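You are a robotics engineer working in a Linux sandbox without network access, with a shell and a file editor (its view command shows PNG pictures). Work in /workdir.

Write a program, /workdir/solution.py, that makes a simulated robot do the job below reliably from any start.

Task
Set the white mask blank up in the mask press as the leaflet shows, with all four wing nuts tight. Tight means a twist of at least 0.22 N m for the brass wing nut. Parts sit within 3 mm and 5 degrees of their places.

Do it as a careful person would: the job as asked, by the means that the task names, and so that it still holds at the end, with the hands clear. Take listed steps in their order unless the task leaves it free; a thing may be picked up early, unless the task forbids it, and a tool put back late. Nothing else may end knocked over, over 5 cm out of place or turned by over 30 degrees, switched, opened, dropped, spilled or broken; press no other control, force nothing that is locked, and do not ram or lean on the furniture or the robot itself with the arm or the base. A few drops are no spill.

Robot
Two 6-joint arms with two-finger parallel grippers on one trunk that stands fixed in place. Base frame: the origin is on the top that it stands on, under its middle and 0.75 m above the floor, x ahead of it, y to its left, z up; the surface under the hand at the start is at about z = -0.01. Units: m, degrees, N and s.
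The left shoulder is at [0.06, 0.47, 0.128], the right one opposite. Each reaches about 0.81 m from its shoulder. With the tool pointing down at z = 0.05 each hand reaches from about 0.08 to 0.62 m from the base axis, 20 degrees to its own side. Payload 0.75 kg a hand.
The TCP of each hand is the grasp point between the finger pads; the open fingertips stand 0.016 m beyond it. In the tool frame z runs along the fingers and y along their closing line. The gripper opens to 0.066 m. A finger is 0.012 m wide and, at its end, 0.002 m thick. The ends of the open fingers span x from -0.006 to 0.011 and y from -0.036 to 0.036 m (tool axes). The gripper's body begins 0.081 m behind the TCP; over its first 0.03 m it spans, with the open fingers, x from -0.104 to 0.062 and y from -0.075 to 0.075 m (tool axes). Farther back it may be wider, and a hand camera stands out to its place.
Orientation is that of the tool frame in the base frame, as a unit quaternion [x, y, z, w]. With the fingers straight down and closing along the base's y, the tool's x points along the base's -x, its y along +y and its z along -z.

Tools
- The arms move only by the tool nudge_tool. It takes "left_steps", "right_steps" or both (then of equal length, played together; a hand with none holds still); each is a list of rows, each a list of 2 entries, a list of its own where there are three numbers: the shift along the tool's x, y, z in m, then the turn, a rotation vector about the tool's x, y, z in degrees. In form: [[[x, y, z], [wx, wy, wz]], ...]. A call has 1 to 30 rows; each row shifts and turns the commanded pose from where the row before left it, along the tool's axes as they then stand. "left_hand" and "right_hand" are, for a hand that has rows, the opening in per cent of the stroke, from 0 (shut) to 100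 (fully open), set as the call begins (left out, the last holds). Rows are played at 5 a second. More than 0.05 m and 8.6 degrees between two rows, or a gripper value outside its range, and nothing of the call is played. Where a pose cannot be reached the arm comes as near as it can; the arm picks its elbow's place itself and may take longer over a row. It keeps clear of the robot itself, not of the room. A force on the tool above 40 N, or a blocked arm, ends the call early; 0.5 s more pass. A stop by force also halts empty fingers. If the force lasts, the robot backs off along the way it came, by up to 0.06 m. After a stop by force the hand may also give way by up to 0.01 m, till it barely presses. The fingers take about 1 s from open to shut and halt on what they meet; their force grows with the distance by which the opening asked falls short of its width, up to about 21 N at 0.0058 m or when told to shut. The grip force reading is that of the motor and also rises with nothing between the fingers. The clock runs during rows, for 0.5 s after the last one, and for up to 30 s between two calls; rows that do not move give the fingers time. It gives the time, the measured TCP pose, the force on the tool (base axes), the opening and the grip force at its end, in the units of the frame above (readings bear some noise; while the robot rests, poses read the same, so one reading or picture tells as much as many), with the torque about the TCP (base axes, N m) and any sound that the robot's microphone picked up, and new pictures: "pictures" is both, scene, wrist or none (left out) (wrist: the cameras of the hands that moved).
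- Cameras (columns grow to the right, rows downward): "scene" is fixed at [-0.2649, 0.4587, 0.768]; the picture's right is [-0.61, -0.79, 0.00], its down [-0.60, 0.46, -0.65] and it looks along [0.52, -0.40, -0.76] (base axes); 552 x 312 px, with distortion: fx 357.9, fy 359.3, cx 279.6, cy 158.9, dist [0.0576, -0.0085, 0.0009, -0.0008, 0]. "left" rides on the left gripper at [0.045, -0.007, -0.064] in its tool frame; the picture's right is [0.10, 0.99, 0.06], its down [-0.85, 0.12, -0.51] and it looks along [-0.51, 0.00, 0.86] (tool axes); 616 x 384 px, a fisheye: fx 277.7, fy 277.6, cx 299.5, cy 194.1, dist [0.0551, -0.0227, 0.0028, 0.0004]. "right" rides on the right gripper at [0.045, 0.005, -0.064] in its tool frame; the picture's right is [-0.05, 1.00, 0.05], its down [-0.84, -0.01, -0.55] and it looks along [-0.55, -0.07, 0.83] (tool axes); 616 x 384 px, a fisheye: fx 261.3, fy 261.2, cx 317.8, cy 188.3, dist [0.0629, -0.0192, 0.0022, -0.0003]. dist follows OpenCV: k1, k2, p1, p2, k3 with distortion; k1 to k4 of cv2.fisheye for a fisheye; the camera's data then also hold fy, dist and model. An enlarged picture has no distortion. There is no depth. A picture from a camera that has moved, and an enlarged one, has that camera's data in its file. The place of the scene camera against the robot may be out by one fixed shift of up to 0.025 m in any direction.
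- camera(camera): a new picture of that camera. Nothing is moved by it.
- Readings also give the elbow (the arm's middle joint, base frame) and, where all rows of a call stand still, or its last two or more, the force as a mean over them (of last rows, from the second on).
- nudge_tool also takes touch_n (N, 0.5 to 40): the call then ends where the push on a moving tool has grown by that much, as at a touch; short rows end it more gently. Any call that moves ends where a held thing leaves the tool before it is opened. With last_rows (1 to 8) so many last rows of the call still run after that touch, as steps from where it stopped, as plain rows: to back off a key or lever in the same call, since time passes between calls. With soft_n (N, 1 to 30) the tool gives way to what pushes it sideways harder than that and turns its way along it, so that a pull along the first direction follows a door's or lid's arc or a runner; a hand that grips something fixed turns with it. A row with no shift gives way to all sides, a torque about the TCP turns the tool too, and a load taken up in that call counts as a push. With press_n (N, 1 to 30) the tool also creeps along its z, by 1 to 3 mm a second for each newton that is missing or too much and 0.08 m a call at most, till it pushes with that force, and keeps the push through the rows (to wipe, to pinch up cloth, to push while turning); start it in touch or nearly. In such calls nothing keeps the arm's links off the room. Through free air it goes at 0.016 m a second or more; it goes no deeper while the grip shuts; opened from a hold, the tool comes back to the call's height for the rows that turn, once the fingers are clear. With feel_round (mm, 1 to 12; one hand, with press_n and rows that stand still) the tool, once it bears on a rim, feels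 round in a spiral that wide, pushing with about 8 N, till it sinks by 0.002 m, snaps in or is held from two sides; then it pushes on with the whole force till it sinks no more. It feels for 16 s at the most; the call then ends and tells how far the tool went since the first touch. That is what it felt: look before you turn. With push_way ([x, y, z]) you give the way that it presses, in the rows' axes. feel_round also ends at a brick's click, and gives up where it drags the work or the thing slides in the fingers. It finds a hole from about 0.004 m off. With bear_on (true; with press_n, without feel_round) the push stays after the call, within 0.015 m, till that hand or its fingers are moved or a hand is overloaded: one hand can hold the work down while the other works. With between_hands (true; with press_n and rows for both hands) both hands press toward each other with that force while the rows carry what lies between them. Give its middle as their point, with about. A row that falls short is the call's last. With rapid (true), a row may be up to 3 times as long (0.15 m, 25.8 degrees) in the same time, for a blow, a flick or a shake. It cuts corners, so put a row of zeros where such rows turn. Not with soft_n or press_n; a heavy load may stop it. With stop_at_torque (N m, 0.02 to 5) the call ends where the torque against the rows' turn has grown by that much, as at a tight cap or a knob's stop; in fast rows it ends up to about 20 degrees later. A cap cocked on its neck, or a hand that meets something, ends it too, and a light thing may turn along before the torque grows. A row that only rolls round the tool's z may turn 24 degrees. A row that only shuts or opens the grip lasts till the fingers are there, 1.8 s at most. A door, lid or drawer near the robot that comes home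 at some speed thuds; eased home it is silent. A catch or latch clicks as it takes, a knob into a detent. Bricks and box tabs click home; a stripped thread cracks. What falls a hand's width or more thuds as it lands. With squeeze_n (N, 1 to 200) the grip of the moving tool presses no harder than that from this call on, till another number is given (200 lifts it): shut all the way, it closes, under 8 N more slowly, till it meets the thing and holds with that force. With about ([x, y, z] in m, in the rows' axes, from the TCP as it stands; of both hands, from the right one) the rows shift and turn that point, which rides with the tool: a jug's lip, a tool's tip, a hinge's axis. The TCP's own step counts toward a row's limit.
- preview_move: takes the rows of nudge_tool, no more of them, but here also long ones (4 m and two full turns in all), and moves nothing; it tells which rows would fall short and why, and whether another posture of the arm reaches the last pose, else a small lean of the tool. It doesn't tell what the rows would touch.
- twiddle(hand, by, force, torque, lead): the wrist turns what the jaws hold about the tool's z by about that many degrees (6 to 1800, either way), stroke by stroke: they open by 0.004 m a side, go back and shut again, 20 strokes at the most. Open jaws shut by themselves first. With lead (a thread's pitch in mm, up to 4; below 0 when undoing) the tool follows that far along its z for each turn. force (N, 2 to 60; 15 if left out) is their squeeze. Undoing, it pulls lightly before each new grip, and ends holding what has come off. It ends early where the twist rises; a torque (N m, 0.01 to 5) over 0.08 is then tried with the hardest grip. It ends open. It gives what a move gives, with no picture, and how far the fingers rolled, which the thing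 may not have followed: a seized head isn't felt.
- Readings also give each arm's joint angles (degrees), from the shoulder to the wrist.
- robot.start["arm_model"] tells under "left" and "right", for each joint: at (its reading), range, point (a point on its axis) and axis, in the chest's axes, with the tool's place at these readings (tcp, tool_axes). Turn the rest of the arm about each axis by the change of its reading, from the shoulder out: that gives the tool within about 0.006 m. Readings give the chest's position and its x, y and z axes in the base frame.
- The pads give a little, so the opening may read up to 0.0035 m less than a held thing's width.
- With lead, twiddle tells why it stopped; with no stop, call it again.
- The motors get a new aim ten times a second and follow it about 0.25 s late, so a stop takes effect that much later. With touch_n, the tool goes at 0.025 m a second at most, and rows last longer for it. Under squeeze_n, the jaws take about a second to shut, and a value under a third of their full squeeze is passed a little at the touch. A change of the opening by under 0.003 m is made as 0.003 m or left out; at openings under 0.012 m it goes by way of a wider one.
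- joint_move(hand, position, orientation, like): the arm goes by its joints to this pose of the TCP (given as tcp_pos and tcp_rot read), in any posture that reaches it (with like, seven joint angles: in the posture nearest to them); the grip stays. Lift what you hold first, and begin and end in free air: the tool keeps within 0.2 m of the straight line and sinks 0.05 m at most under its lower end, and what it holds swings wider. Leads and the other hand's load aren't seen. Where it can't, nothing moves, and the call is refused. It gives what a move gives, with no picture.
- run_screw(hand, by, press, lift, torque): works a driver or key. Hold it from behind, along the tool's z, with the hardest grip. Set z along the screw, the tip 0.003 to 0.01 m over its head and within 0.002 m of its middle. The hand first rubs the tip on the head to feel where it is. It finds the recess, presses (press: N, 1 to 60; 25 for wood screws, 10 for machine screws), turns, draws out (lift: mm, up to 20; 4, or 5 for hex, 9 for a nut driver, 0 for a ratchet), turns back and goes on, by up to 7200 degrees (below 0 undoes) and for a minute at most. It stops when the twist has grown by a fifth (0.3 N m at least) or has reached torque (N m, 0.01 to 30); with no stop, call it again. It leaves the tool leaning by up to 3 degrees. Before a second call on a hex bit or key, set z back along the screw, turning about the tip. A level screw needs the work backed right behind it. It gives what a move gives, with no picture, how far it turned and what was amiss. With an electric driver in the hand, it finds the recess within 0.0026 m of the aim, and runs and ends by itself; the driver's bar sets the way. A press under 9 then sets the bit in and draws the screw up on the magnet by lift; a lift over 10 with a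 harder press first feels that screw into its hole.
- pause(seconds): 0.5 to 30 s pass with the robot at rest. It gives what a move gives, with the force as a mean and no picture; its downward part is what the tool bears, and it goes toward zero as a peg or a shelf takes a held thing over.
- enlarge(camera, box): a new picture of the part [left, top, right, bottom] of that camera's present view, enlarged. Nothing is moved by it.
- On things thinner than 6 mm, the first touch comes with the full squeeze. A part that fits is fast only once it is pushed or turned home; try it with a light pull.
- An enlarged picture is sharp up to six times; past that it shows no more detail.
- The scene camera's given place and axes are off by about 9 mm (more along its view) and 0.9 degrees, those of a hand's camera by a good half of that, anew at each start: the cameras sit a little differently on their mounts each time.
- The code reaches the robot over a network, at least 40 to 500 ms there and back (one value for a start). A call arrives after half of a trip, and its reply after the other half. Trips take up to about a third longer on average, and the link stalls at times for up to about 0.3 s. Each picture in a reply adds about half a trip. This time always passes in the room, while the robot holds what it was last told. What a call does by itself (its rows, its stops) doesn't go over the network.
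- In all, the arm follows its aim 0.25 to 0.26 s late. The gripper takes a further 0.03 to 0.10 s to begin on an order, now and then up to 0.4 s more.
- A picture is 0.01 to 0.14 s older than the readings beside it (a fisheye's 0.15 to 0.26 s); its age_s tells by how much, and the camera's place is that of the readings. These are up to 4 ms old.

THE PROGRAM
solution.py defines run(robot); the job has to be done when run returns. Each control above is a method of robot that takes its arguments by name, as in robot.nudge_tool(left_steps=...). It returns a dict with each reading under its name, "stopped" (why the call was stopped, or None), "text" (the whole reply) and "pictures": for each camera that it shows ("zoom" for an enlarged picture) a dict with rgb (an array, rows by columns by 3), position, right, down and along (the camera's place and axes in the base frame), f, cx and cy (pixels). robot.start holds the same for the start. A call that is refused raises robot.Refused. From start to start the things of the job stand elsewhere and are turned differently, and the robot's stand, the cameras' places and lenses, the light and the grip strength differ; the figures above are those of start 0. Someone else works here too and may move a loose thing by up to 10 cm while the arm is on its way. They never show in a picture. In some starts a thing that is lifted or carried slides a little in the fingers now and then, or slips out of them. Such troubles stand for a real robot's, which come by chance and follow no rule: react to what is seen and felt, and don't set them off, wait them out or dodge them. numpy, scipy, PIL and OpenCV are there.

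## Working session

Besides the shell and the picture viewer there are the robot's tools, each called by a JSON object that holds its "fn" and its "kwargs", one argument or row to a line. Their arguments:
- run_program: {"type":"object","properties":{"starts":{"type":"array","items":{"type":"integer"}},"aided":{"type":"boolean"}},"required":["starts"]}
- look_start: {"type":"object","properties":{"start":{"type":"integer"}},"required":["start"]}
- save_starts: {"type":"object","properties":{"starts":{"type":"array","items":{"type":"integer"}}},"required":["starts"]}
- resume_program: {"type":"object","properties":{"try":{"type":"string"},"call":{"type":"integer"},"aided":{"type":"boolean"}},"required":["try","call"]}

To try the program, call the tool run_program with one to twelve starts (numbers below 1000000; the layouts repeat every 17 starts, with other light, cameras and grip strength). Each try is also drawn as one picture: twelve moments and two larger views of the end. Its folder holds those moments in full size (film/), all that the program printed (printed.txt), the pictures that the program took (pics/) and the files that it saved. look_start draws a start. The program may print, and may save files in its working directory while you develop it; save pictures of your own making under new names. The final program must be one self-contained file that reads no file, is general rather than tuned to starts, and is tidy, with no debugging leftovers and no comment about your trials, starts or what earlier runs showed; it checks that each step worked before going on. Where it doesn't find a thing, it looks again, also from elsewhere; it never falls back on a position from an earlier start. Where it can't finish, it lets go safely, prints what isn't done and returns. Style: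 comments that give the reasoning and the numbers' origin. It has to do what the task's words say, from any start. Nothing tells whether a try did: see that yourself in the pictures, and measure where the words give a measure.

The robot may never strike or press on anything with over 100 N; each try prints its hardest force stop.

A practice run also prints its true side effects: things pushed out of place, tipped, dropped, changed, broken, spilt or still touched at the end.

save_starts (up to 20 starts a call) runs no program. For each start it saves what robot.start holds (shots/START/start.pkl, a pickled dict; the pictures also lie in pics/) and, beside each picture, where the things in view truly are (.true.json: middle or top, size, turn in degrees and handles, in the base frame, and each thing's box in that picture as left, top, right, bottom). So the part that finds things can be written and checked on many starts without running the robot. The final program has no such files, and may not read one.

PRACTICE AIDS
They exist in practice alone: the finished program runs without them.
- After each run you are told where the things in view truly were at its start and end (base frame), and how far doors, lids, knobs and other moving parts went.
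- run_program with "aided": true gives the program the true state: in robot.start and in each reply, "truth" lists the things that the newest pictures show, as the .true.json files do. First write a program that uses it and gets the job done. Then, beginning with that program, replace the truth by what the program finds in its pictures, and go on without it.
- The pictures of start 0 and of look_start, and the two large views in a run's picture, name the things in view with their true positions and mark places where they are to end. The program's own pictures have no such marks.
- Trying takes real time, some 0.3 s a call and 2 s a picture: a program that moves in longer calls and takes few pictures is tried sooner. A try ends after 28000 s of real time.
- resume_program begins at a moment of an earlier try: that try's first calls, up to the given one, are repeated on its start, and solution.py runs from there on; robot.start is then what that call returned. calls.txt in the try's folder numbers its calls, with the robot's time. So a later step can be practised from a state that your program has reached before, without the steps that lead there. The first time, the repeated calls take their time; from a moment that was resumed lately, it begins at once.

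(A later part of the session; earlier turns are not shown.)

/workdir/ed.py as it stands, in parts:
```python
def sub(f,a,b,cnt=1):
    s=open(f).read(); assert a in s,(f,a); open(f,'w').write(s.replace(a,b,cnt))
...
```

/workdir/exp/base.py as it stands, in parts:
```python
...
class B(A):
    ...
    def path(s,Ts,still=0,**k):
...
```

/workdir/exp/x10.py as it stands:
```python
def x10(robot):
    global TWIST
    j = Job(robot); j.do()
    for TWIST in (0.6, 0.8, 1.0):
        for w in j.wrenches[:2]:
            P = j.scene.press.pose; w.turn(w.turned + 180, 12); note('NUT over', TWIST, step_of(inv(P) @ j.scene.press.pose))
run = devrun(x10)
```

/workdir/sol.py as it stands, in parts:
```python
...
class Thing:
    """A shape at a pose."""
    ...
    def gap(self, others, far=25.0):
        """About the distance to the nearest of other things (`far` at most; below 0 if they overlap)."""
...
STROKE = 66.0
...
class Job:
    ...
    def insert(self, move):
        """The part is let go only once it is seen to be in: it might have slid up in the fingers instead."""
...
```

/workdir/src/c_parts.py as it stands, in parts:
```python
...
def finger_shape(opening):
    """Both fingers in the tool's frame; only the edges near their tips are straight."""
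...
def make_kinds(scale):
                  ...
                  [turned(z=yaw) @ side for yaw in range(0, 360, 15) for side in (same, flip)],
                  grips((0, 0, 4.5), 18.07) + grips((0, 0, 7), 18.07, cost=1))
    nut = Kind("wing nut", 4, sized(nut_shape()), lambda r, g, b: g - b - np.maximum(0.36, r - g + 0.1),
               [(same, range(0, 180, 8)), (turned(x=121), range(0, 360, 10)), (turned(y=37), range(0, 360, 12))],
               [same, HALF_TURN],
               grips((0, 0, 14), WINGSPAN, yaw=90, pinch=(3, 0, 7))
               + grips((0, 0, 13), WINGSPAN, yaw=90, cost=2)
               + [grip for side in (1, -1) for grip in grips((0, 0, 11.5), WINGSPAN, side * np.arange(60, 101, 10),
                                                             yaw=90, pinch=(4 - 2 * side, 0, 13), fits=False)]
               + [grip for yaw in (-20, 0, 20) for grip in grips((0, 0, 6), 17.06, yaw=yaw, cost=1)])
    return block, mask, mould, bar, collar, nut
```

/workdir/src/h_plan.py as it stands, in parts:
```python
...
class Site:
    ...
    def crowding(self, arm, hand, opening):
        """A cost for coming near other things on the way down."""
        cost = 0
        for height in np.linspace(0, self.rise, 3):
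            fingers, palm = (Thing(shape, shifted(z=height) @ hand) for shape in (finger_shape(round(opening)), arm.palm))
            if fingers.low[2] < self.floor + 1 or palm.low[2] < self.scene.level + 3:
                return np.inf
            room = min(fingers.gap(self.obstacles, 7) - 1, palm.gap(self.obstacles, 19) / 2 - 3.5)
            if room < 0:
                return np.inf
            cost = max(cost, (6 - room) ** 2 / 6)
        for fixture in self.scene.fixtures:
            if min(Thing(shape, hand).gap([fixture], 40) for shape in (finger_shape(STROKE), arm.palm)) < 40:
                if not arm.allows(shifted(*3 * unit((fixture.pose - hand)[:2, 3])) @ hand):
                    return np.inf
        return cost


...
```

```bash
cd /workdir && cat src/g_scene.py
```

```text
# ---------------------------------------------------------------------------
# The scene: what stands where, how to look at it and how to move through it.
# ---------------------------------------------------------------------------

# From 0.32 m above these spots the cameras see all of the table that the arms reach.
SPOTS = [(400, 350), (170, 350), (170, 120), (400, 120), (400, -350), (170, -350), (170, -120), (400, -120)]


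def richest_run(values):
    """The first and last index of the stretch with the greatest sum."""
    sums = np.cumsum(values)
    last = np.argmax(sums - np.minimum.accumulate(sums))
    return [np.argmin(sums[:last + 1]), last]


def spun(T, middle, angles):
    """A pose turned about the upright through its middle by each of the angles."""
    return [about(apply(T, middle), (0, 0, angle)) @ T for angle in angles]


def facing(direction):
    """Axes whose z runs along a direction."""
    return rot(swing(UP * np.sign(direction[2]), direction))


class Scene:
    def __init__(self, robot):
        self.arms = [Arm(robot, name) for name in ("left", "right")]
        self.calibration = Calibration(self.arms)
        self.scale = 1.0
        # Until the press is found, a block as tall as its studs stands in for all that is on the table.
        self.unknown = [Thing(box((90, -520, 0), (700, 520, 125)), np.eye(4))]
        self.leaflet = Thing(loft([upright(np.array([(440, 0), (700, 0), (700, 280), (540, 280)]), y)
                                   for y in (450, -450)], 40), np.eye(4))
        self.fixtures = [Thing(prism(circle(96, 12), -15, 25, 12) + prism(circle(70, 12), 25, 500, 25), np.eye(4))]
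        foot = prism(circle(214, 8), -15, 20, 12).moved(turned(z=22.5)) + prism(circle(170, 16), 20, 190, 20)
        self.fixtures += [Thing(foot, shifted(*arm.shoulder[:2])) for arm in self.arms]
        self.press = Thing(press_shape(), shifted(270))
        self.board, self.kinds, self.loose, self.fitted = None, [], [], []
        self.failures = []             # hand poses at which a move went wrong

    # Moving.

    def obstacles(self, *but):
        things = [self.press, *self.fitted, *self.loose, self.leaflet, *self.fixtures, *self.unknown]
        return [thing for thing in things if thing not in but]

    def room(self, arm, hand, far=25.0):
        """How far the hand, as it is now, and its load would keep from everything."""
        things = self.obstacles()
        for shape in (finger_shape(round(arm.opening)), arm.palm):
            far = Thing(shape, hand).gap(things, far)
        return Thing(arm.held.shape, hand @ arm.held.pose).gap(things, far) if arm.held else far

    def route(self, arm, goal):
        """The lowest way that draws clear of things as it leaves its ends:
        straight, over the top, or by way of the arm's own side to roll there."""
        ends = arm.hand, goal
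        rooms = [self.room(arm, end) for end in ends]
        for detour, height in itertools.product((0, 0.4, 1), (0, 110, 150, 190, 230, 270)):
            up, down = ([arm.joints_for(blend(end, arm.raised(end, height), share)) for share in (0, 0.5, 1)]
                        for end in ends)
            aside = [q + detour * (arm.joints_for(arm.home) - q) * (1, 1, 1, 1, 1, 0) for q in (up[-1], down[-1])]
            corners = up + aside + down[::-1]
            path = [b for a, b in zip(corners, corners[1:]) if abs(b - a).max() > 0.01] or corners[-1:]
            hands = (arm.hand_at(q) for a, b in zip(corners[:1] + path, path)
                     for q in np.linspace(a, b, 2 + int(norm((b - a) / (2.5, 2.5, 3, 7, 7, 15))))[1:])
            for hand in hands:
                need = min(18, *(room - 3 + 0.15 * norm((hand - end)[:2, 3]) for room, end in zip(rooms, ends)))
                if self.room(arm, hand, need + 1) < need or arm.slack(hand) < -2.5:
                    break
            else:
                return path
        raise Trouble(f"the {arm.name} arm has no clear way")

    def travel(self, arm, goal):
        """Only one arm works at a time; the other waits at its side of the table."""
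        for other in self.arms:
            if other is not arm:
                self.park(other)
        arm.follow(self.route(arm, goal), pace=25 if arm.held else 40)

    def park(self, arm):
        if apart(arm.hand, arm.home)[0] > 40:
            arm.follow(self.route(arm, arm.home), pace=40)

    def visit(self, arm, target, distance, roll=None, lean=0, side=0):
        """Goes where the camera shows the target just over the fingertips; gives whether it could.

        `lean` tips the fingers away from the shoulder, `side` across that, and `roll` is about them."""
        outward = heading(target - arm.shoulder)
        roll = arm.rolled if roll is None else roll
        spot = arm.mount[:3, 3] + distance * spin(1, -14)[:, 2]
        changes = itertools.product((0, 10, 20, 30, 45, -10, -20), (0, 45, -45, 90, -90, 135, -135, 180), (0, 30, 60))
        for tip, turn, back in sorted(changes, key=lambda c: abs(c[0]) + abs(c[1]) / 8 + c[2] / 2):
            hand = (pose(target, spin(2, outward) @ spin(1, -lean - tip) @ spin(0, side)) @ DOWN
                    @ turned(z=roll + turn) @ pose(-spot - back * UP))
            if arm.slack(hand) > 6 and self.room(arm, hand) > 20:
                with contextlib.suppress(Trouble):
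                    self.travel(arm, hand)
                    return True
                break
        return False

    # Calibrating.

    def find_press(self, view, middle, reach, heights):
        """The best fit of the press, turned any way, within reach of a point."""
        shape = self.press.shape
        poses = [pose((*middle[:2], z), (0, 0, yaw)) for z in heights for yaw in range(0, 180, 4)]
        T = sweep(view, shape, poses, reach, 3.0, self.fitted)[0][1]
        T = sweep(view, shape, spun(T, shape.middle, range(-4, 5)), 10, 1.5, self.fitted)[0][1]
        fits = [Fit([view], shape, T @ twin, 5, (10, 10, 15, 3, 3, 3), self.fitted) for twin in (np.eye(4), HALF_TURN)]
        note('find_press', [f.score for f in fits])  #dev
        return max(fits, key=lambda fit: fit.score)

    def calibrate(self):
        for arm in self.arms:
            arm.anchor()
            arm.grip(STROKE)
            self.park(arm)
        for y, arm in itertools.product((0, 150, -150), self.arms[::-1]):
            spot = np.array([270.0, y, 30])
            self.visit(arm, spot, 340, 0)
            view = arm.look()
            fit = self.find_press(view, spot, 150, (-25, 0, 25))
            show('first', view, self.press.shape, fit)  #dev
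            if fit.score > 0.5:
                break
        else:
            raise Trouble("the press was not found")
        self.press.put(fit.pose)
        self.calibration.first_guess = pose(fit.pose[:3, 3], (0, 0, heading(fit.pose[:3, 0])))
        # Roll, lean, side and distance all vary, so that every joint's offset shows.
        stations = [(0, 5, 0, 330), (-70, 10, -20, 260), (-150, 25, 10, 300), (-30, 40, 0, 230),
                    (70, 15, 22, 290), (150, 0, -10, 240), (40, 0, 0, 190)]
        for arm in self.arms[::-1]:
            whites = []
            for roll, lean, side, distance in stations:
                if not self.visit(arm, self.press.middle, distance, roll, lean, side):
                    continue
                view, shape = arm.zoom(self.press.corners), self.press.shape
                doubt = 8 if len(whites) < 3 else 2
                T = sweep(view, shape, spun(self.press.pose, shape.middle, range(-doubt, doubt + 1)), 6 * doubt, 2.0)[0][1]
                fit = Fit([view], shape, Fit([view], shape, T, 6, (10, 10, 10, 3, 3, 3)).pose, 2, (10, 10, 10, 3, 3, 3))
                show('calib', view, shape, fit)  #dev
                if fit.score > 0.5:
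                    x, y = view.project(apply(fit.pose, (0, 25, DOME_TOP))).clip(3, view.size - 4).astype(int)
                    whites.append(view.image[y - 3:y + 4, x - 3:x + 4].mean((0, 1)))
                    self.calibration.add(view, fit, self.scale)
                    self.scale = self.calibration.scale
                    self.press = Thing(press_shape().moved(np.eye(4), self.scale), self.calibration.press)
            if len(whites) < 4:
                raise Trouble(f"the {arm.name} arm could not be calibrated")
            arm.tint = np.median([white - white[1] for white in whites], 0)
        self.kinds = make_kinds(self.scale)
        report_calibration(self)  #dev

    # Finding things.

    @property
    def level(self):
        """The height of the board's top."""
        return self.press.pose[2, 3] + PLATE_FOOT

    def hiders(self, *but):
        held = [Thing(arm.held.shape, arm.hand @ arm.held.pose) for arm in self.arms if arm.held]
        return [thing for thing in (self.press, *self.fitted, *self.loose, *held) if thing not in but]

    def missing(self, kind):
        known = [*self.loose, *self.fitted, *(arm.held for arm in self.arms if arm.held)]
        return kind.count - sum(thing.kind is kind for thing in known)

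    def landing(self, view, pixel, height):
        """Where a pixel's ray comes within `height` of the table or of what stands on it."""
        eye, ray = view.camera[:3, 3], view.ray(pixel)
        points = np.linspace(eye, eye + ray * (self.level - BOARD / 2 + height - eye[2]) / min(ray[2], -0.2), 200)
        for thing in self.hiders():
            if thing.shape.radius > 70:
                inside = thing.shape.clearance(apply(thing.back, points - height * UP), 1) < 0
                points = points[:inside.argmax() + 1] if inside.any() else points
        return points[-1]

    def blobs(self, view, kind):
        """The places of patches with a kind's colour and about its size.
        Stricter bounds on the colour part a thing from shadows round it."""
        eye, sizes = view.camera[:3, 3], np.sort(np.ptp(kind.shape.corners, axis=0))
        known = view.outline([view.fingers, *(thing for thing in self.hiders() if thing.kind is kind)], 2)
        # Dark lines and the shadows along edges are thinner than a collar.
        thinnest = cv2.getStructuringElement(cv2.MORPH_ELLIPSE, (6, 6) if kind.round else (1, 1))
        found = []
        for bound in (0, 0.12, 0.24, 0.36, 0.48):
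            mask = cv2.morphologyEx((kind.colour(*view.channels) > bound) & ~known, cv2.MORPH_CLOSE, np.ones((3, 3)))
            _, _, stats, centres = cv2.connectedComponentsWithStats(cv2.morphologyEx(mask, cv2.MORPH_OPEN, thinnest))
            for (*_, width, height, area), centre in zip(stats[1:], centres[1:]):
                if area > 15 and view.covers(centre, 14) and view.ray(centre)[2] < -0.75:
                    place = self.landing(view, centre, kind.shape.middle[2] * 0.8)
                    pixel = norm(place - eye) / view.focus[0]
                    oddity = (abs(math.log(area * pixel ** 2 / (0.8 * sizes[0] * sizes[2])))
                              + max(0, max(width, height) * pixel / kind.shape.radius - 2.4))
                    if oddity < 1.9 and not any(t.hides(place[None], eye, -1) for t in (self.leaflet, *self.fixtures)):
                        found.append((oddity, place))
        places = [place for _, place in sorted(found, key=lambda item: item[0])]
        return [place for k, place in enumerate(places)
                if all(norm(place - better) > 0.3 * kind.shape.radius + 6 for better in places[:k])]

    def recognise(self, view, kind, poses, reach, others, least=0.74):
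        """The part's best fit near any of the poses, or None if it is not there."""
        cell = max(kind.cell, reach / 55)
        fits = []
        for _, T in sweep(view, kind.shape, poses, reach, cell):
            if len(fits) < 4 and all(apart(T, fit.pose)[1] > 14 for fit in fits):
                for off in (5 * cell, 2 * kind.cell):
                    fit = Fit([view], kind.shape, T, off, (10, 10, 4, 8, 8, 10), others)
                    T = fit.pose
                fit.score *= self.plausible(view, kind, fit, others)
                fits.append(fit)
        best = max(fits, key=lambda fit: fit.score)
        show('rec_' + kind.name[-3:] + fmt([f.score for f in fits]).replace(' ', '_'), view, kind.shape, best, others)  #dev
        return best if best.score > least else None

    def plausible(self, view, kind, fit, others):
        """From 0 to 1: whether enough of a fitted part is in sight, and in its own colour."""
        in_sight = min(1, 1.8 * fit.count / max(1, len(showing(kind.shape, fit.pose, view.camera[:3, 3]))))
        if kind.colour is None:
            return in_sight
        inside = view.outline([Thing(kind.shape, fit.pose)], 0) & ~view.outline([view.fingers])
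        return in_sight * min(1, 1.5 * (inside & (kind.colour(*view.channels) > 0)).sum() / max(1, inside.sum()))

    def enlist(self, kind, fit):
        """Notes a part that was found, unless it is known already."""
        if fit:
            thing = Thing(kind.shape, fit.pose, kind)
            if all(norm(thing.middle - other.middle) > 14 for other in self.hiders() if other.kind is kind):
                self.loose.append(thing)
                note('FOUND', kind.name, thing.middle, ps(thing.pose))  #dev

    def scan(self, view, spot, thorough):
        """Looks through a wide picture round a spot for the parts that are missing."""
        for kind in sorted(filter(self.missing, self.kinds), key=lambda kind: -kind.shape.radius):
            shape, reach = kind.shape, 8 + 0.35 * kind.shape.radius
            if kind.colour:
                hints = [sweep(view, shape, kind.resting(place, place[2] - 0.8 * shape.middle[2]), reach, 2 * kind.cell)[0]
                         for place in self.blobs(view, kind)]
            else:                      # white and wood tell nothing here
                hints = sweep(view, shape, kind.resting(spot, self.level - 2), 170, 3.0)[:1]
            note('hints', kind.name, [h[0] for h in hints])  #dev
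            for score, T in sorted(hints, key=lambda hint: -hint[0])[:6]:
                if self.missing(kind) and score > (0.7 if kind.round and not thorough else 0.5):
                    hint = Thing(shape, T)
                    close = view.arm.zoom(hint.middle + at_height(oblong(2, 2), 0) * (shape.radius + 8))
                    self.enlist(kind, self.recognise(close, kind, kind.resting(hint.middle, hint.low[2]), reach, self.hiders()))

    def search(self, kinds, near=None):
        """Goes over the table till all parts of these kinds are found; the second time from another side."""
        spots = SPOTS if near is None else sorted(SPOTS + [near[:2]], key=lambda spot: norm(spot - near[:2]))
        for (roll, lean), spot in itertools.product(((60, 0), (-60, -15), (150, 20)), spots):
            if any(map(self.missing, kinds)):
                self.look_over(spot, roll, lean, thorough=True)

    def look_over(self, spot, roll=0, lean=0, thorough=False):
        spot = np.append(spot, self.level)
        arm = self.nearest(spot)
        self.visit(arm, spot, 320, roll + heading(spot - arm.shoulder), lean)
        view = arm.look()
        self.scan(view, spot, thorough)
        return view

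    def survey(self):
        self.calibrate()
        self.find_leaflet()
        self.find_board([self.look_over(spot) for spot in SPOTS])
        self.search(self.kinds)
        self.unknown = []

    def find_board(self, views, cell=3.0):
        """The board's edge is a step that fingers and parts must keep off. It is
        the rectangle that best parts the bluish floor from the wooden one."""
        xs, ys = np.arange(-220, 220, cell), np.arange(-520, 520, cell)
        grid = at_height(np.dstack(np.meshgrid(xs + 300, ys)).reshape(-1, 2), self.level)
        warmth, nearest = np.zeros(len(grid)), np.full(len(grid), 450.0)
        for view in views:
            pixels, distance = view.project(grid), norm(grid - view.camera[:3, 3], axis=1)
            x, y = pixels.clip(0, view.size - 1).round().astype(int).T
            taken = view.outline([view.fingers, *self.hiders()])
            better = view.covers(pixels) & (taken[y, x] == 0) & (distance < nearest)
            warmth[better] = ((view.image[y, x] - view.arm.tint) @ (1, 0, -1))[better]
            nearest[better] = distance[better]
        seen = nearest < 450
        votes = (seen * np.sign(np.percentile(warmth[seen], (15, 85)).mean() - warmth)).reshape(len(ys), -1)
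        best = -np.inf
        for yaw in np.arange(-20, 20, 0.5):
            level = cv2.warpAffine(votes, cv2.getRotationMatrix2D((220 / cell, 520 / cell), yaw, 1), votes.shape[::-1])
            columns = richest_run(level[abs(ys) < 300].sum(0))
            rows = richest_run(level[:, slice(*columns)].sum(1))
            if (total := level[slice(*rows), slice(*columns)].sum()) > best:
                best = total
                self.board = Thing(box(*zip(xs[columns], ys[rows], (-BOARD, 0))), pose((300, 0, self.level), (0, 0, yaw)))
        note('board', self.board.middle, np.ptp(self.board.shape.corners, axis=0), ps(self.board.pose))  #dev

    def off_board(self, points):
        """How far points are outside the board's outline; below 0 inside it."""
        corners = self.board.shape.corners[:, :2]
        local = apply(self.board.back, points)[..., :2]
        return np.maximum(corners.min(0) - local, local - corners.max(0)).max(-1)

    def nearest(self, point):
        return min(self.arms, key=lambda arm: norm(point - arm.shoulder))

    def find_leaflet(self):
        """Parts may lie close in front of it. If it is not found, the wall that stands in for it stays."""
        shape = leaflet_shape()
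        for arm, y in zip(self.arms * 2, (120, -60, 280, -200)):
            if self.visit(arm, np.array([540.0, y, 110]), 380, 0, 25, -20 * arm.side):
                view = arm.look()
                poses = [pose((570, y, self.level - BOARD), (0, 0, yaw)) for yaw in range(-30, 31, 2)]
                fit = Fit([view], shape, sweep(view, shape, poses, 200, 4.0)[0][1], 10, (20, 20, 3, 1, 3, 5))
                show('leaflet', view, shape, fit)  #dev
                if fit.score > 0.6 and fit.count > 60:
                    self.leaflet = Thing(shape, fit.pose)
                    return

    # Keeping track.

    def track_press(self, view, reach=20):
        """Brings the press's pose up to date, as it stands loose. The parts on it
        show best where it is; its own edges then take out their play."""
        press, held = self.press, self.hiders(self.press, *self.fitted)
        whole = sum((thing.shape.moved(press.back @ thing.pose) for thing in self.fitted), press.shape)
        fit = Fit([view], whole, press.pose, 2.5, (3, 3, 0.5, 0.1, 0.1, 1.5), held)
        if fit.score < 0.66:
            T = sweep(view, whole, spun(press.pose, whole.middle, np.linspace(-0.4, 0.4, 41) * reach), reach, 1 + reach / 70, held)[0][1]
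            T = Fit([view], whole, T, 5, (5, 5, 0.5, 0.1, 0.1, 3), held).pose
            fit = max(fit, Fit([view], whole, T, 2.5, (3, 3, 0.5, 0.1, 0.1, 1.5), held), key=lambda fit: fit.score)
        show('whole', view, whole, fit, held)  #dev
        if fit.count < 30:             # too little of it shows to tell
            return
        if fit.score < 0.55:
            raise Trouble("the press is no longer where it was")
        before = press.pose  #dev
        self.move_press(fit.pose)
        fit = Fit([view], press.shape, press.pose, 1, (0.7, 0.7, 0.3, 0.05, 0.05, 0.3), self.hiders(press))
        self.move_press(fit.pose)
        show('press', view, press.shape, fit, self.hiders(press))  #dev
        note('  press moved', step_of(inv(before) @ press.pose))  #dev

    def refind_press(self):
        """From well above, so that it is found even if someone has moved it."""
        for arm, roll in itertools.product(self.arms, (0, 80)):
            with contextlib.suppress(Trouble):
                if self.visit(arm, self.press.middle, 290, roll):
                    return self.track_press(arm.zoom(self.press.corners, 80), 130)
        raise Trouble("the press was not found again")

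    def move_press(self, T):
        """It can only slide and turn on its board."""
        T = self.press.pose @ stepped(step_of(self.press.back @ T) * (1, 1, 0, 0, 0, 1))
        for thing in self.fitted:
            thing.put(T @ self.press.back @ thing.pose)
        self.press.put(T)

    def track_held(self, view):
        """Measures where a part sits in the fingers, as it may have slid or swung; gives whether it could."""
        held, hand = view.arm.held, view.hand

        def fitted(T):
            return Fit([view], held.shape, T, 2, (2, 0.5, 2, 2, 8, 4), [self.press], hand[:3, :3])

        fit = fitted(hand @ held.pose)
        if fit.score < 0.8:
            sight = unit(apply(hand, held.middle) - view.camera[:3, 3])
            poses = [pose(depth * sight) @ hand @ about((4, 0, 13), (0, angle, 0)) @ held.pose
                     for depth in (0, -4, 4, 8) for angle in range(-32, 33, 4)]
            found = sweep(view, held.shape, poses, 10, min(held.kind.cell, 1), plane=facing(sight))
            fit = max(fit, *(fitted(T) for _, T in found[:3]), key=lambda fit: fit.score)
        show('held', view, held.shape, fit)  #dev
        if fit.score < 0.55 or fit.count < 20:
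            return False
        note('  held moved', apply(inv(hand) @ fit.pose, held.shape.middle) - held.middle, rotvec(inv(hand) @ fit.pose @ held.back))  #dev
        held.put(inv(hand) @ fit.pose)
        return True
```

```bash
cd /workdir && cat src/d_vision.py; cat dev.py; cat off.py; cat exp/plans.py; cat exp/why.py; cat sum.sh; cat ed.py; cat build.py
```

```text
# ---------------------------------------------------------------------------
# Vision: a shape's edges are slid over a picture to find it, then fitted.
# ---------------------------------------------------------------------------

class View:
    """A hand camera's picture, with the state of its arm at that moment."""

    def __init__(self, arm, picture):
        self.arm, self.rgb = arm, picture["rgb"]
        self.joints, self.opening = arm.joints_at(picture), arm.opening
        self.focus = np.array([picture["f"], picture.get("fy", picture["f"])])
        self.centre = np.array([picture["cx"], picture["cy"]])
        self.size = np.array(self.rgb.shape[1::-1])
        self.lens = None
        if picture.get("model") == "fisheye":
            angle = np.linspace(0, 1.5, 300)
            self.lens = angle, angle * np.polyval([*picture["dist"][::-1], 1], angle ** 2)

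    @property
    def hand(self):
        return self.arm.hand_at(self.joints)

    @property
    def camera(self):
        return self.hand @ self.arm.mount

    @property
    def fingers(self):
        return Thing(finger_shape(round(self.opening, 1)), self.hand)

    @cached_property
    def image(self):
        """Logarithms make an edge's strength the same in light and in shade."""
        return cv2.GaussianBlur(np.log(self.rgb.astype(np.float32) + 25), (0, 0), 0.8)

    @cached_property
    def channels(self):
        """Red, green and blue without the camera's tint; the picture's middle brightness counts as 0."""
        even = cv2.GaussianBlur(self.image, (0, 0), self.focus[0] / 900) - self.arm.tint.astype(np.float32)
        return np.moveaxis(even - np.percentile(even[::8, ::8, 1], 65), 2, 0)

    def pixels(self, points):
        """Where points of the camera's frame show."""
        if self.lens is None:
            return points[..., :2] / points[..., 2:].clip(1) * self.focus + self.centre
        angle = np.arctan2(norm(points[..., :2], axis=-1), points[..., 2])
        return unit(points[..., :2]) * np.interp(angle, *self.lens)[..., None] * self.focus + self.centre

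    def project(self, points):
        return self.pixels(apply(inv(self.camera), points))

    def ray(self, pixel):
        flat = (pixel - self.centre) / self.focus
        if self.lens is not None:
            flat = unit(flat) * np.tan(np.interp(norm(flat), *self.lens[::-1]))
        return self.camera[:3, :3] @ unit(np.append(flat, 1))

    def covers(self, pixels, margin=4):
        """Which pixels lie in the picture; a fisheye's ends in a dark ring."""
        inside = np.all((pixels > margin) & (pixels < self.size - margin), -1)
        if self.lens is not None:
            inside &= norm(pixels - self.centre, axis=-1) < 0.48 * self.size[0] - margin
        return inside

    def outline(self, things, grow=5):
        """A mask of the pixels that the things take up."""
        mask = np.zeros(self.rgb.shape[:2], np.uint8)
        for thing in things:
            for solid in thing.shape.solids:
                corners = self.project(apply(thing.pose, solid)).clip(-5000, 5000)
                cv2.fillConvexPoly(mask, cv2.convexHull(corners.astype(np.int32)), 1)
        return cv2.dilate(mask, np.ones((2 * grow + 1,) * 2, np.uint8))


def showing(shape, T, eye, others=(), most=600):
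    """The edges of a shape at pose T that can be seen from the eye."""
    own_eye = apply(inv(T), eye)
    toward = unit(own_eye - shape.edges[:, 0])
    a, b = np.sum(toward * shape.edges[:, 2], 1), np.sum(toward * shape.edges[:, 3], 1)
    edges = shape.edges[(a * b < 0) | (shape.crease & (np.maximum(a, b) > 0.1))]
    edges = edges[np.linspace(0, len(edges) - 1, min(most, len(edges))).astype(int)]
    edges = edges[~shape.hides(edges[:, 0], own_eye, -0.5)]
    for other in others:
        edges = edges[~other.hides(apply(T, edges[:, 0]), eye, 1.2)]
    return edges


def sweep(view, shape, poses, reach, cell, others=(), plane=np.eye(3)):
    """Slides each pose by up to `reach` along the plane's x and y, and gives
    (share of edges matched, best pose) for each, the best first.

    The picture is redrawn on layers parallel to the plane, where a slide of
    the shape is a plain shift whatever the perspective."""
    frame = pose(apply(poses[0], shape.middle), plane)
    camera = view.camera
    eye = apply(inv(frame), camera[:3, 3])
    steps = int(np.ceil(reach / cell))
    half = steps + int(1.25 * shape.radius / cell) + 4
    grid = np.dstack(np.meshgrid(*[np.arange(-half, half + 1) * cell] * 2)).reshape(-1, 2)
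    spacing = max(3 * cell, 1.5 * cell * abs(eye[2]) / reach)
    image = cv2.GaussianBlur(view.image, (0, 0), max(0.3, 0.4 * cell * view.focus[0] / norm(eye)))
    blind = view.outline([view.fingers])

    @lru_cache(None)
    def layer(level):
        """How well each of eight edge directions is met, all over one layer."""
        pixels = view.pixels(apply(inv(camera) @ frame, at_height(grid, level * spacing)))
        pixels = pixels.reshape(2 * half + 1, -1, 2).astype(np.float32)
        flat = cv2.remap(image, pixels, None, cv2.INTER_LINEAR, borderMode=cv2.BORDER_REPLICATE)
        unseen = ~view.covers(pixels) | (cv2.remap(blind, pixels, None, cv2.INTER_NEAREST) > 0)
        dx, dy = (cv2.Sobel(flat, -1, *order, scale=0.25) for order in ((1, 0), (0, 1)))
        xx, yy, xy = (cv2.transform(product, np.ones((1, 3))) for product in (dx * dx, dy * dy, dx * dy))
        strength, maps = (xx + yy) / (xx + yy + 0.012), []
        for angle in np.arange(8) * np.pi / 8:
            s, c = float(np.sin(angle)), float(np.cos(angle))
            met = strength * cv2.pow((s * s * xx - 2 * s * c * xy + c * c * yy) / (xx + yy + 1e-9), 4)
            met = 0.7 * cv2.dilate(met, np.ones((3, 3))) + 0.3 * met
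            maps.append(np.where(unseen, np.float32(0.3), met))
        return maps

    found = []
    for T in poses:
        edges = showing(shape, T, camera[:3, 3], others, most=260)
        if len(edges) < 12:
            continue
        points = apply(inv(frame) @ T, np.stack([edges[:, 0], edges[:, 0] + edges[:, 1]]))
        levels = np.round(points[0, :, 2] / spacing).astype(int)
        cast = eye[:2] + (points - eye)[..., :2] * ((levels * spacing - eye[2]) / (points[..., 2] - eye[2]))[..., None]
        ways = np.round(np.arctan2(*(cast[1] - cast[0]).T[::-1]) * 8 / np.pi).astype(int) % 8
        starts = np.round(cast[0] / cell).astype(int).clip(steps - half, half - steps) + half - steps
        total = np.zeros((2 * steps + 1,) * 2, np.float32)
        for level, way, (x, y) in zip(levels.tolist(), ways.tolist(), starts.tolist()):
            total += layer(level)[way][y:y + len(total), x:x + len(total)]
        _, best, _, (x, y) = cv2.minMaxLoc(total)
        found.append((best / len(edges), pose(plane @ [(x - steps) * cell, (y - steps) * cell, 0]) @ T))
    return sorted(found, key=lambda item: -item[0]) or [(0.0, poses[0])]


def match_edges(view, edges, M, reach):
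    """Looks across each edge (M: shape in camera) for a near, strong step in
    colour; gives its pixel, the direction looked along and a weight."""
    points = apply(M, edges[:, 0])
    pixels = view.pixels(points)
    along = unit(view.pixels(points + 0.1 * edges[:, 1] @ M[:3, :3].T) - pixels)
    across = along[:, ::-1] * [1, -1]
    offsets = np.arange(-reach - 2, reach + 3.0)
    lines = pixels[:, None] + offsets[:, None] * across[:, None]
    profile = sum(cv2.remap(view.image, (lines + side * along[:, None]).astype(np.float32), None,
                            cv2.INTER_LINEAR, borderMode=cv2.BORDER_REPLICATE) for side in (-1.5, 0, 1.5)) / 3
    step = norm(profile[:, 2:] - profile[:, :-2], axis=2)
    before, here, after, offsets = step[:, :-2], step[:, 1:-1], step[:, 2:], offsets[2:-2]
    peak = (here >= after) & (here > before)
    best = np.arange(len(edges)), (peak * here ** 2 / (here ** 2 + 0.01) * np.exp(-(offsets / reach) ** 2)).argmax(1)
    fine = (0.5 * (before - after) / (before - 2 * here + after - 1e-9))[best].clip(-0.5, 0.5)
    weight = peak[best] * np.clip((here[best] - 0.03) / 0.08, 0, 1)
    return pixels + (offsets[best[1]] + fine)[:, None] * across, across, weight


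class Fit:
    """A shape's pose, fitted to the edges in one or more views.

    It starts at T, which is about `off` mm from the truth, and is held to T
    by `spread` (three shifts and three turns, in `axes`). `score` is the share
    of the edges that were met; `information` tells how firmly the pictures
    alone fix a step of the pose in its own frame, and `pull` which way."""

    def __init__(self, views, shape, T, off, spread, others=(), axes=np.eye(3)):
        self.pose, self.score, self.count = T, 0.0, 0
        start = pose(apply(T, shape.middle), axes)
        cameras = [view.camera for view in views]
        hiders = [[*others, view.fingers] for view in views]
        stiffness = 1 / np.square(spread, dtype=float)
        for narrowing in (1, 0.6, 0.35, 0.2, 0):
            matches = []
            for view, camera, hiding in zip(views, cameras, hiders):
                M = inv(camera) @ self.pose
                edges = showing(shape, self.pose, camera[:3, 3], hiding)
                edges = edges[view.covers(view.pixels(apply(M, edges[:, 0])))]
                if len(edges) >= 8:
                    distance = np.median(norm(apply(M, edges[:, 0]), axis=1))
                    reach = int(np.clip(narrowing * off * view.focus[0] / distance, 3, 30))
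                    matches.append((view, inv(camera), edges[:, 0], reach, *match_edges(view, edges, M, reach)))
            if not matches:
                return
            for _ in range(3):
                self.weigh(matches)
                # The prior is about the shape's middle; the step is in the shape's frame.
                turn = axes.T @ self.pose[:3, :3]
                lever = np.radians(np.cross(np.eye(3), shape.middle)).T
                link = np.block([[turn, turn @ lever], [0 * turn, turn]])
                drift = step_of(inv(start) @ self.pose @ inv(T) @ start)
                step = np.linalg.solve(self.information + link.T * stiffness @ link,
                                       self.pull - link.T @ (stiffness * drift))
                self.pose = self.pose @ stepped(step)
        self.weigh(matches)

    def weigh(self, matches):
        self.information, self.pull, met = np.zeros((6, 6)), np.zeros(6), []
        for view, back, points, reach, found, across, weight in matches:
            M = back @ self.pose
            pixels = view.pixels(apply(M, points))
            miss = np.sum((found - pixels) * across, 1)
            slope = np.sum((view.pixels(apply(M, points + 0.1 * np.eye(3)[:, None])) - pixels) * across, 2).T / 0.1
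            slope = np.hstack([slope, np.radians(np.cross(points, slope))])
            # An edge is good to half a pixel, and the models to about 0.15 mm.
            noise = np.hypot(reach / 5, 0.15 * norm(slope[:, :3], axis=1))
            trust = weight / (1 + (miss / (1.5 * noise)) ** 2) / (2 * noise) ** 2
            self.information += slope.T * trust @ slope
            self.pull += slope.T @ (trust * miss)
            met.append(weight * np.exp(-(miss / (2.5 * noise)) ** 2))
        met = np.concatenate(met)
        self.score, self.count = met.mean(), len(met)
# ---- development aids (never in the final file) ----
import pickle, time, os, traceback
np.set_printoptions(precision=2, suppress=True, linewidth=220)
STOPS = []; NV = [0]; T0 = time.time(); LOG = [None]; TRUTH = {}; SAVE = [True]; CALLS = [0]
def fmt(a):
    if isinstance(a, float): return f'{a:.2f}'
    if isinstance(a, (list, tuple)): return '[' + ' '.join(fmt(x) for x in a) + ']'
    return str(a)
def note(*a):
    line = f'{time.time()-T0:4.0f}s c{CALLS[0]} ' + ' '.join(fmt(x) for x in a)
    if not SAVE[0]: return print(line) if SAVE[0] is not None else None
    if LOG[0] is None: LOG[0] = open('log.txt', 'w', buffering=1)
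    LOG[0].write(line + '\n')
def ps(T): return f'{T[:3,3].round(1)} yaw {heading(T[:3,0]):.1f} tilt {tilt(T):.1f}'
def overlay(view, shape, T, others=(), im=None, col=(0, 255, 0)):
    im = view.rgb[:, :, ::-1].copy() if im is None else im
    f = view.fingers
    E = showing(shape, T, view.camera[:3, 3], list(others) + ([] if f.shape is shape else [f]))
    for p in view.project(apply(T, E[:, 0])).clip(-999, 1999): cv2.circle(im, tuple(int(x * 16) for x in p), 14, col, -1, cv2.LINE_AA, 4)
    return im
def show(tag, view, shape, fit, others=()):
    note(f'v{view.n} {tag} {view.arm.name[0]} score {fit.score:.2f} n {fit.count}', ps(fit.pose))
    if SAVE[0]: cv2.imwrite(f'o{view.n:03d}_{tag}.jpg', overlay(view, shape, fit.pose, others))
_vinit = View.__init__
def vinit(self, arm, picture):
    _vinit(self, arm, picture); self.n = NV[0]; NV[0] += 1
    if SAVE[0]:
        d = {k: v for k, v in picture.items() if k != 'rgb'}
        d['jpg'] = cv2.imencode('.jpg', picture['rgb'][:, :, ::-1], [cv2.IMWRITE_JPEG_QUALITY, 97, cv2.IMWRITE_JPEG_SAMPLING_FACTOR, cv2.IMWRITE_JPEG_SAMPLING_FACTOR_444])[1]
        pickle.dump((d, arm.name, {k: v for k, v in arm.reply.items() if k != 'pictures'}, arm.offsets, arm.stand, arm.mount), open(f'v{self.n:03d}.pkl', 'wb'))
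View.__init__ = vinit
def report_calibration(scene):
    c = scene.calibration
    for a, x in zip(scene.arms, c.state[:36].reshape(2, 3, 6)): note('CAL', a.name, *x)
    note('CAL scale', f'{c.scale:.4f}', ps(c.press), 'strain', c.strain.round(1))
    if SAVE[0]: pickle.dump((c.state, c.first_guess, None, [(s[0].name, *s[1:]) for s in c.sightings]), open('cal.pkl', 'wb'))
class Spy:
    def __init__(s, robot):
        s._r = robot; s.start = robot.start; s.Refused = robot.Refused
        st = dict(robot.start); st['pictures'] = {k: v for k, v in st['pictures'].items() if k != 'scene'}
        pickle.dump(st, open('start.pkl', 'wb'))
    def __getattr__(s, name):
        def call(**k):
            r = getattr(s._r, name)(**k); CALLS[0] += 1
            for t in r.get('truth') or []: TRUTH[t['name'], tuple(t['centre'])] = t
            if 'sound' in r['text'].lower() or 'heard' in r['text'].lower(): note('SOUND', [l for l in r['text'].split('\n') if 'sound' in l.lower() or 'heard' in l.lower()])
            return r
        return call
def devrun(fn):
    def run(robot):
        try: fn(Spy(robot))
        except Exception: note(traceback.format_exc()); print(traceback.format_exc()[-900:])
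        pickle.dump(STOPS, open('stops.pkl', 'wb')); note('END cpu', time.process_time())
    return run
if 'run' in globals(): run = devrun(run)
def compare(scene):
    """found things against the practice truth"""
    names = {'eye block': 'block', 'mask': 'mask blank', 'top mould': 'mould', 'clamp bar': 'bar', 'collar': 'collar', 'wing nut': 'nut'}
    for t in scene.loose:
        c = [x for x in TRUTH.values() if names[t.kind.name] in x['name']]
        if c:
            x = min(c, key=lambda x: norm(np.array(x['centre']) * 1e3 - t.middle))
            note('CMP', t.kind.name, (t.middle - np.array(x['centre']) * 1e3).round(), 'yaw', round(heading(t.pose[:3, 0]) - x['yaw']), 'tilt', round(tilt(t.pose)), x['tilt'])
def checkpoint(job):
    """all that is needed to go on from this call with resume_program"""
    s = job.scene; c = s.calibration; K = lambda t: t and (s.kinds.index(t.kind), t.pose)
    d = dict(arms=[dict(given_mount=a.given_mount, command=a.command, trim=a.trim, tint=a.tint) for a in s.arms], held=[K(a.held) for a in s.arms],
             cal={k: v for k, v in vars(c).items() if k not in ('arms', 'sightings')}, sightings=[(x[0].name, *x[1:]) for x in c.sightings], scale=s.scale, press=s.press.pose,
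             leaflet=(s.leaflet.shape.edges, s.leaflet.shape.solids, s.leaflet.pose), board=(s.board.shape.edges, s.board.shape.solids, s.board.pose),
             loose=[K(t) for t in s.loose], fitted=[K(t) for t in s.fitted], start=pickle.load(open('start.pkl', 'rb')), calls=CALLS[0])
    pickle.dump(d, open(f'cp{CALLS[0]}.pkl', 'wb')); note('CHECKPOINT', CALLS[0])
def restore(robot, path):
    d = pickle.load(open(path, 'rb')); now = robot.start; robot.start = d['start']; job = Job(robot); s = job.scene; c = s.calibration; CALLS[0] = d['calls']
    if SAVE[0]: pickle.dump(d['start'], open('start.pkl', 'wb'))
    s.scale = d['scale']; s.kinds = make_kinds(s.scale); K = lambda x: x and Thing(s.kinds[x[0]].shape, x[1], s.kinds[x[0]])
    for a, x, h in zip(s.arms, d['arms'], d['held']): vars(a).update(x); a.held = K(h)
    vars(c).update(d['cal']); c.sightings = [(s.arms[x[0] == 'right'], *x[1:]) for x in d['sightings']]; c.use(c.state)
    s.press = Thing(press_shape().moved(np.eye(4), s.scale), d['press']); s.unknown = []
    s.leaflet, s.board = (Thing(Shape([d[k][0]], d[k][1]), d[k][2]) for k in ('leaflet', 'board'))
    s.loose, s.fitted = [K(x) for x in d['loose']], [K(x) for x in d['fitted']]
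    if SAVE[0]:
        r = robot.pause(seconds=0.5)
        for a in s.arms: a.reply = r
    return job
"""offline helpers"""
from sol import *
import sol,glob,json,sys
from mont import mont
SAVE[0]=False
class Fake:
    Refused=RuntimeError
    def preview_move(s,**k): s.previews=getattr(s,'previews',0)+1;return dict(text='')
    def __init__(s,d): s.start=pickle.load(open(d+'/start.pkl','rb'))
def rundir(k):
    g=sorted(glob.glob(f'/workdir/runs/{k}'));return g[-1]
def scene(d):
    s=Scene(Fake(d));s.d=d
    if os.path.exists(d+'/cal.pkl'):
        st,fg,_,_=pickle.load(open(d+'/cal.pkl','rb'));c=s.calibration;c.first_guess=fg;c.use(st);s.scale=c.scale
        s.press=Thing(press_shape().moved(np.eye(4),s.scale),c.press)
    return s
def view(s,n,cal=True):
    d,name,reply,o,f,m=pickle.load(open(f'{s.d}/v{n:03d}.pkl','rb'));a=s.arms[name=='right'];a.reply=reply
    if cal: a.offsets,a.stand,a.mount=o,f,m
    d['rgb']=cv2.imdecode(d['jpg'],1)[:,:,::-1].copy();v=View(a,d);v.n=n;v.truth=reply.get('truth');return v
def job(k,n=None):
    d=rundir(k);cps=sorted(int(os.path.basename(f)[2:-4]) for f in glob.glob(d+'/cp*.pkl'))
    j=restore(Fake(d),f'{d}/cp{n or cps[-1]}.pkl');s=j.scene;s.d=d;j.steps=make_seats(s)
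    for seats in j.steps:
        for x in seats: x.part = next((t for t in s.fitted if norm(t.pose[:2, 3] - x.at()[:2, 3]) < 4 and t.kind is x.kind), None)
    return j,s
def put_arm(a,hand,opening):
    R=a.forward(a.joints_for(hand));a.reply={f'{a.name}_tcp_pos':R[:3,3]/1000,f'{a.name}_tcp_rot':Rotation.from_matrix(R[:3,:3]).as_quat(),f'{a.name}_width':opening/1000}
from off import *
NAMES=('block','blank','mould','bar','collar','nut')
def truth_scene(n,rng=None):
    d=f'/workdir/shots/{n}';s=Scene(Fake(d));T={}
    for f in glob.glob(d+'/pics/*.true.json'):
        for t in json.load(open(f))['things']: T[t['name'],tuple(t['centre'])]=t
    T=list(T.values());p=[t for t in T if t['name']=='mask press'][0];s.scale=p['size'][0]/.2241
    s.press=Thing(press_shape().moved(np.eye(4),s.scale),pose((*np.array(p['centre'][:2])*1e3,p['foot_top_z'][0]*1e3+1.8),(0,0,p['yaw'])))
    b=([t for t in T if 'board' in t['name']]+[dict(size=[.73*s.scale,.245*s.scale],centre=[.315,0],yaw=-90)])[0];h=np.array(b['size'])*500
    s.board=Thing(box((-h[0],-h[1],-BOARD),(h[0],h[1],0)),pose((*np.array(b['centre'][:2])*1e3,s.level),(0,0,b['yaw'])))
    s.kinds=make_kinds(s.scale);s.unknown=[]
    for a in s.arms: a.command=a.read
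    for t in T:
        for k,nm in zip(s.kinds,NAMES):
            if nm in t['name']:
                R=turned(z=t['yaw'])@(turned(y=t['tilt']) if nm=='nut' and t['tilt']<60 or nm in('blank','mould') else turned(x=t['tilt']))
                s.loose.append(Thing(k.shape,shifted(*np.array(t['centre'])*1e3)@R@shifted(*-k.shape.middle),k))
    for x in range(550,700,5):
        s.leaflet=Thing(leaflet_shape(),pose((x,s.press.pose[1,3]+80,s.level-BOARD)))
        if s.leaflet.gap(s.loose+[s.press])>8: break
    if rng is not None:
        for t in s.loose:
            for _ in range(30):
                a=rng.uniform(0,7);place=t.middle+rng.uniform(20,100)*np.array([np.cos(a),np.sin(a),0])
                P=t.kind.resting(place,s.level-BOARD*(s.off_board(place)>0));P=P[rng.integers(len(P))]
                if t.kind.shape.radius>50: P=pose(P[:3,3],(0,0,heading(t.pose[:3,0])+rng.uniform(-20,20)))
                if Thing(t.shape,P).gap(s.obstacles(t))>3 and place[0]>50: t.put(P);break
    return s
def trial(n,rng=None):
    s=truth_scene(n,rng);out=[];t0=time.process_time();worst=0
    for seats in make_seats(s):
        while seats and any(t.kind is seats[0].kind for t in s.loose):
            t1=time.process_time()
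            m=plan(s,seats[0].kind,seats)
            if not m:
                ts=[t for t in s.loose if t.kind is seats[0].kind]
                out.append(f'FAIL[{seats[0].kind.name} '+' '.join(ps(t.pose) for t in ts)+']')
                for t,x in zip(ts,seats): s.loose.remove(t);t.put(x.at());s.fitted.append(t)
                break
            worst=max(worst,time.process_time()-t1)
            t=m.source.thing;out.append(('' if m.target.seat else '>')+m.arm.name[0]+f'{m.cost:.0f}')
            if len(out)>60: out.append('LOOP');break
            if m.target.seat: s.loose.remove(t);t.put(m.target.seat.at());s.fitted.append(t);seats.remove(m.target.seat)
            elif tilt(m.target.pose)>30: t.put(m.target.pose)
            else: t.put(pose((*m.target.pose[:2,3],m.target.floor),(0,0,heading(m.target.pose[:3,0]))))
        out.append('|')
    print(n,f'{time.process_time()-t0:.0f}s/{worst:.0f} pv{getattr(s.arms[0].robot,"previews",0)}',' '.join(out),flush=True)
if __name__=='__main__':
    SAVE[0]=None
    seed=int(sys.argv[1])
    for n in map(int,sys.argv[2:] or range(17)): trial(n,np.random.default_rng(seed*100+n) if seed else None)
import sys;sys.path.insert(0,'exp')
from plans import *
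SAVE[0]=None
def upto(n,rng=None):
    s=truth_scene(n,rng)
    for seats in make_seats(s):
        while seats and any(t.kind is seats[0].kind for t in s.loose):
            m=plan(s,seats[0].kind,seats)
            if not m:
                ts=[t for t in s.loose if t.kind is seats[0].kind]
                yield s,ts,seats
                for t,x in zip(ts,seats): s.loose.remove(t);t.put(x.at());s.fitted.append(t)
                break
            t=m.source.thing
            if m.target.seat: s.loose.remove(t);t.put(m.target.seat.at());s.fitted.append(t);seats.remove(m.target.seat)
            elif tilt(m.target.pose)>30: t.put(m.target.pose)
            else: t.put(pose((*m.target.pose[:2,3],m.target.floor),(0,0,heading(m.target.pose[:3,0]))))
if __name__=='__main__':
  seed=int(sys.argv[1])
  for n in map(int,sys.argv[2:]):
    for s,ts,seats in upto(n,np.random.default_rng(seed*100+n) if seed else None):
        for t in ts:
            k=t.kind;src=Site(s,k,t.pose,thing=t);print(n,k.name,ps(t.pose),'offboard',s.off_board(t.middle).round(1),'low',(t.low[2]-s.level).round(1),'near',[(o.kind.name if o.kind else i,round(t.gap([o],30))) for i,o in enumerate(src.obstacles) if t.gap([o],30)<30])
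            for a in s.arms:
                tg=[Site(s,k,x.at(x.release+2),x.clear-x.release,seat=x) for x in seats]
                print('   ',a.name,'reach',sum(src.effort(a,t.pose@tw@g.pose)<1e9 for g in k.grips for tw in k.twins),'holds',[(round(g.width),round(heading([-g.pose[2,2],g.pose[2,0]]))) for g in k.grips if src.hold(a,g)][:12],'target',sum(bool(x.hold(a,g)) for x in tg for g in k.grips))
#!/bin/bash
for d in runs/$1*; do echo $d; grep "PLAN\|SEATED\|TROUBLE\|SOUND\|END\|Error\|NUT" $d/log.txt | sed 's/ yaw.*\(seat\|RELAY\)/ \1/; s/  */ /g' | cut -c1-130 | uniq -f1 ; done
def sub(f,a,b,cnt=1):
    s=open(f).read(); assert a in s,(f,a); open(f,'w').write(s.replace(a,b,cnt))
def cut(f,a,b,new):
    s=open(f).read(); i=s.index(a); j=s.index(b,i) if b else len(s); open(f,'w').write(s[:i]+new+s[j:])
"""build.py [final] [extra files]: joins src/*.py into solution.py"""
import sys,glob,re
final='final' in sys.argv
text='\n\n'.join(open(f).read() for f in sorted(glob.glob('/workdir/src/*.py')))
if final: text=''.join(l for l in text.splitlines(True) if not l.rstrip().endswith('#dev'))
else: text+='\n\n'+'\n\n'.join(open(f).read() for f in ['/workdir/dev.py']+[a for a in sys.argv[1:] if a.endswith('.py')])
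compile(text,'solution.py','exec')
open('/workdir/solution.py','w').write(text)
if not final: open('/workdir/sol.py','w').write(text)
print(len(text.splitlines()),'lines')
```

```bash
cd /workdir && cat > tmp/e1.py <<'EOF'
import sys; sys.path.insert(0,'/workdir')
from ed import *
sub('src/c_parts.py',"pinch=(4 - 2 * side, 0, 13), fits=False)]","pinch=(4 - 3 * side, 0, 14), fits=False)]")
sub('src/h_plan.py',"""            if min(Thing(shape, hand).gap([fixture], 40) for shape in (finger_shape(STROKE), arm.palm)) < 40:
""","""            if Thing(finger_shape(STROKE), hand).gap([fixture], 33) < 33 or Thing(arm.palm, hand).gap([fixture]) < 14:
""")
EOF
python3 tmp/e1.py && python3 build.py exp/x10.py && (./py exp/plans.py 0 0 1 2 3 4 5 6 7 > tmp/p1.txt 2>&1 & ./py exp/plans.py 0 8 9 10 11 12 13 14 15 16 > tmp/p2.txt 2>&1; wait; cat tmp/p1.txt tmp/p2.txt)
```

```text
2012 lines
0 9s/6 pv40 l1 l2 | l6 | r1 | r1 r2 | l1 l2 l3 l11 | l1 l1 l6 r7 |
1 8s/2 pv36 r1 l2 | l9 | r1 | r1 r2 | l1 l1 l4 l6 | l1 l3 r3 r7 |
2 185s/1 pv35 l1 l1 | l5 | r2 | r1 r7 | l1 l1 l2 l4 | l1 l1 l2 FAIL[wing nut [ 505.2 -233.5    4.1] yaw -73.0 tilt 121.0] |
3 2s/0 pv9 l1 l2 | l6 | r1 | r1 r1 | l1 l1 l2 l3 | l1 l1 l1 |
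4 4s/1 pv40 l1 l3 | l6 | r1 | r1 r2 | l1 l2 l3 l5 | l1 l1 l4 l10 |
5 5s/1 pv64 l1 l2 | l5 | r2 | r1 >r3 l1 | l1 l1 r1 l3 | l1 r2 l2 l3 |
6 37s/17 pv1383 l1 >r11 >r12 r1 | l6 | r1 | r1 r2 | l1 l2 l4 r8 | l1 l2 l6 >r14 r3 |
7 4s/1 pv141 l1 l1 | l6 | r2 | r1 >r3 l1 | l1 l2 l2 l4 | l1 l1 l2 r8 |
8 4s/1 pv0 l1 l1 | l7 | r3 | r4 r4 | l1 l1 l1 l2 | l1 l1 r2 l3 |
9 3s/0 pv55 l1 l2 | l5 | r1 | r1 r3 | l1 l1 l2 l5 | l1 l1 r2 l6 |
10 3s/1 pv56 l1 >l10 r2 | l6 | r1 | r1 r2 | l1 l1 l3 l4 | l1 l1 r2 l8 |
11 9s/2 pv214 l2 >l17 l3 | >l7 r5 | r1 | r1 r2 | l1 l2 r4 l7 | l1 r1 l2 >l9 r1 |
12 4s/1 pv31 l1 l2 | l6 | r1 | r1 r7 | l1 l1 l2 l10 | l1 l1 l3 r5 |
13 7s/2 pv173 l1 r2 | l10 | r1 | r1 r2 | l1 l1 l4 r5 | l1 l2 r2 l7 |
14 8s/2 pv119 l1 >l10 r2 | l6 | r1 | r1 r2 | l1 l1 l3 l5 | l1 r1 l1 l7 |
15 8s/2 pv134 l1 l1 | l5 | r5 | r2 >r3 l1 | l1 r1 l2 l4 | l1 l2 l2 l6 |
16 3s/1 pv59 l1 l2 | l6 | r1 | r1 r2 | l1 l2 l4 l5 | l1 l1 l4 r6 |
```

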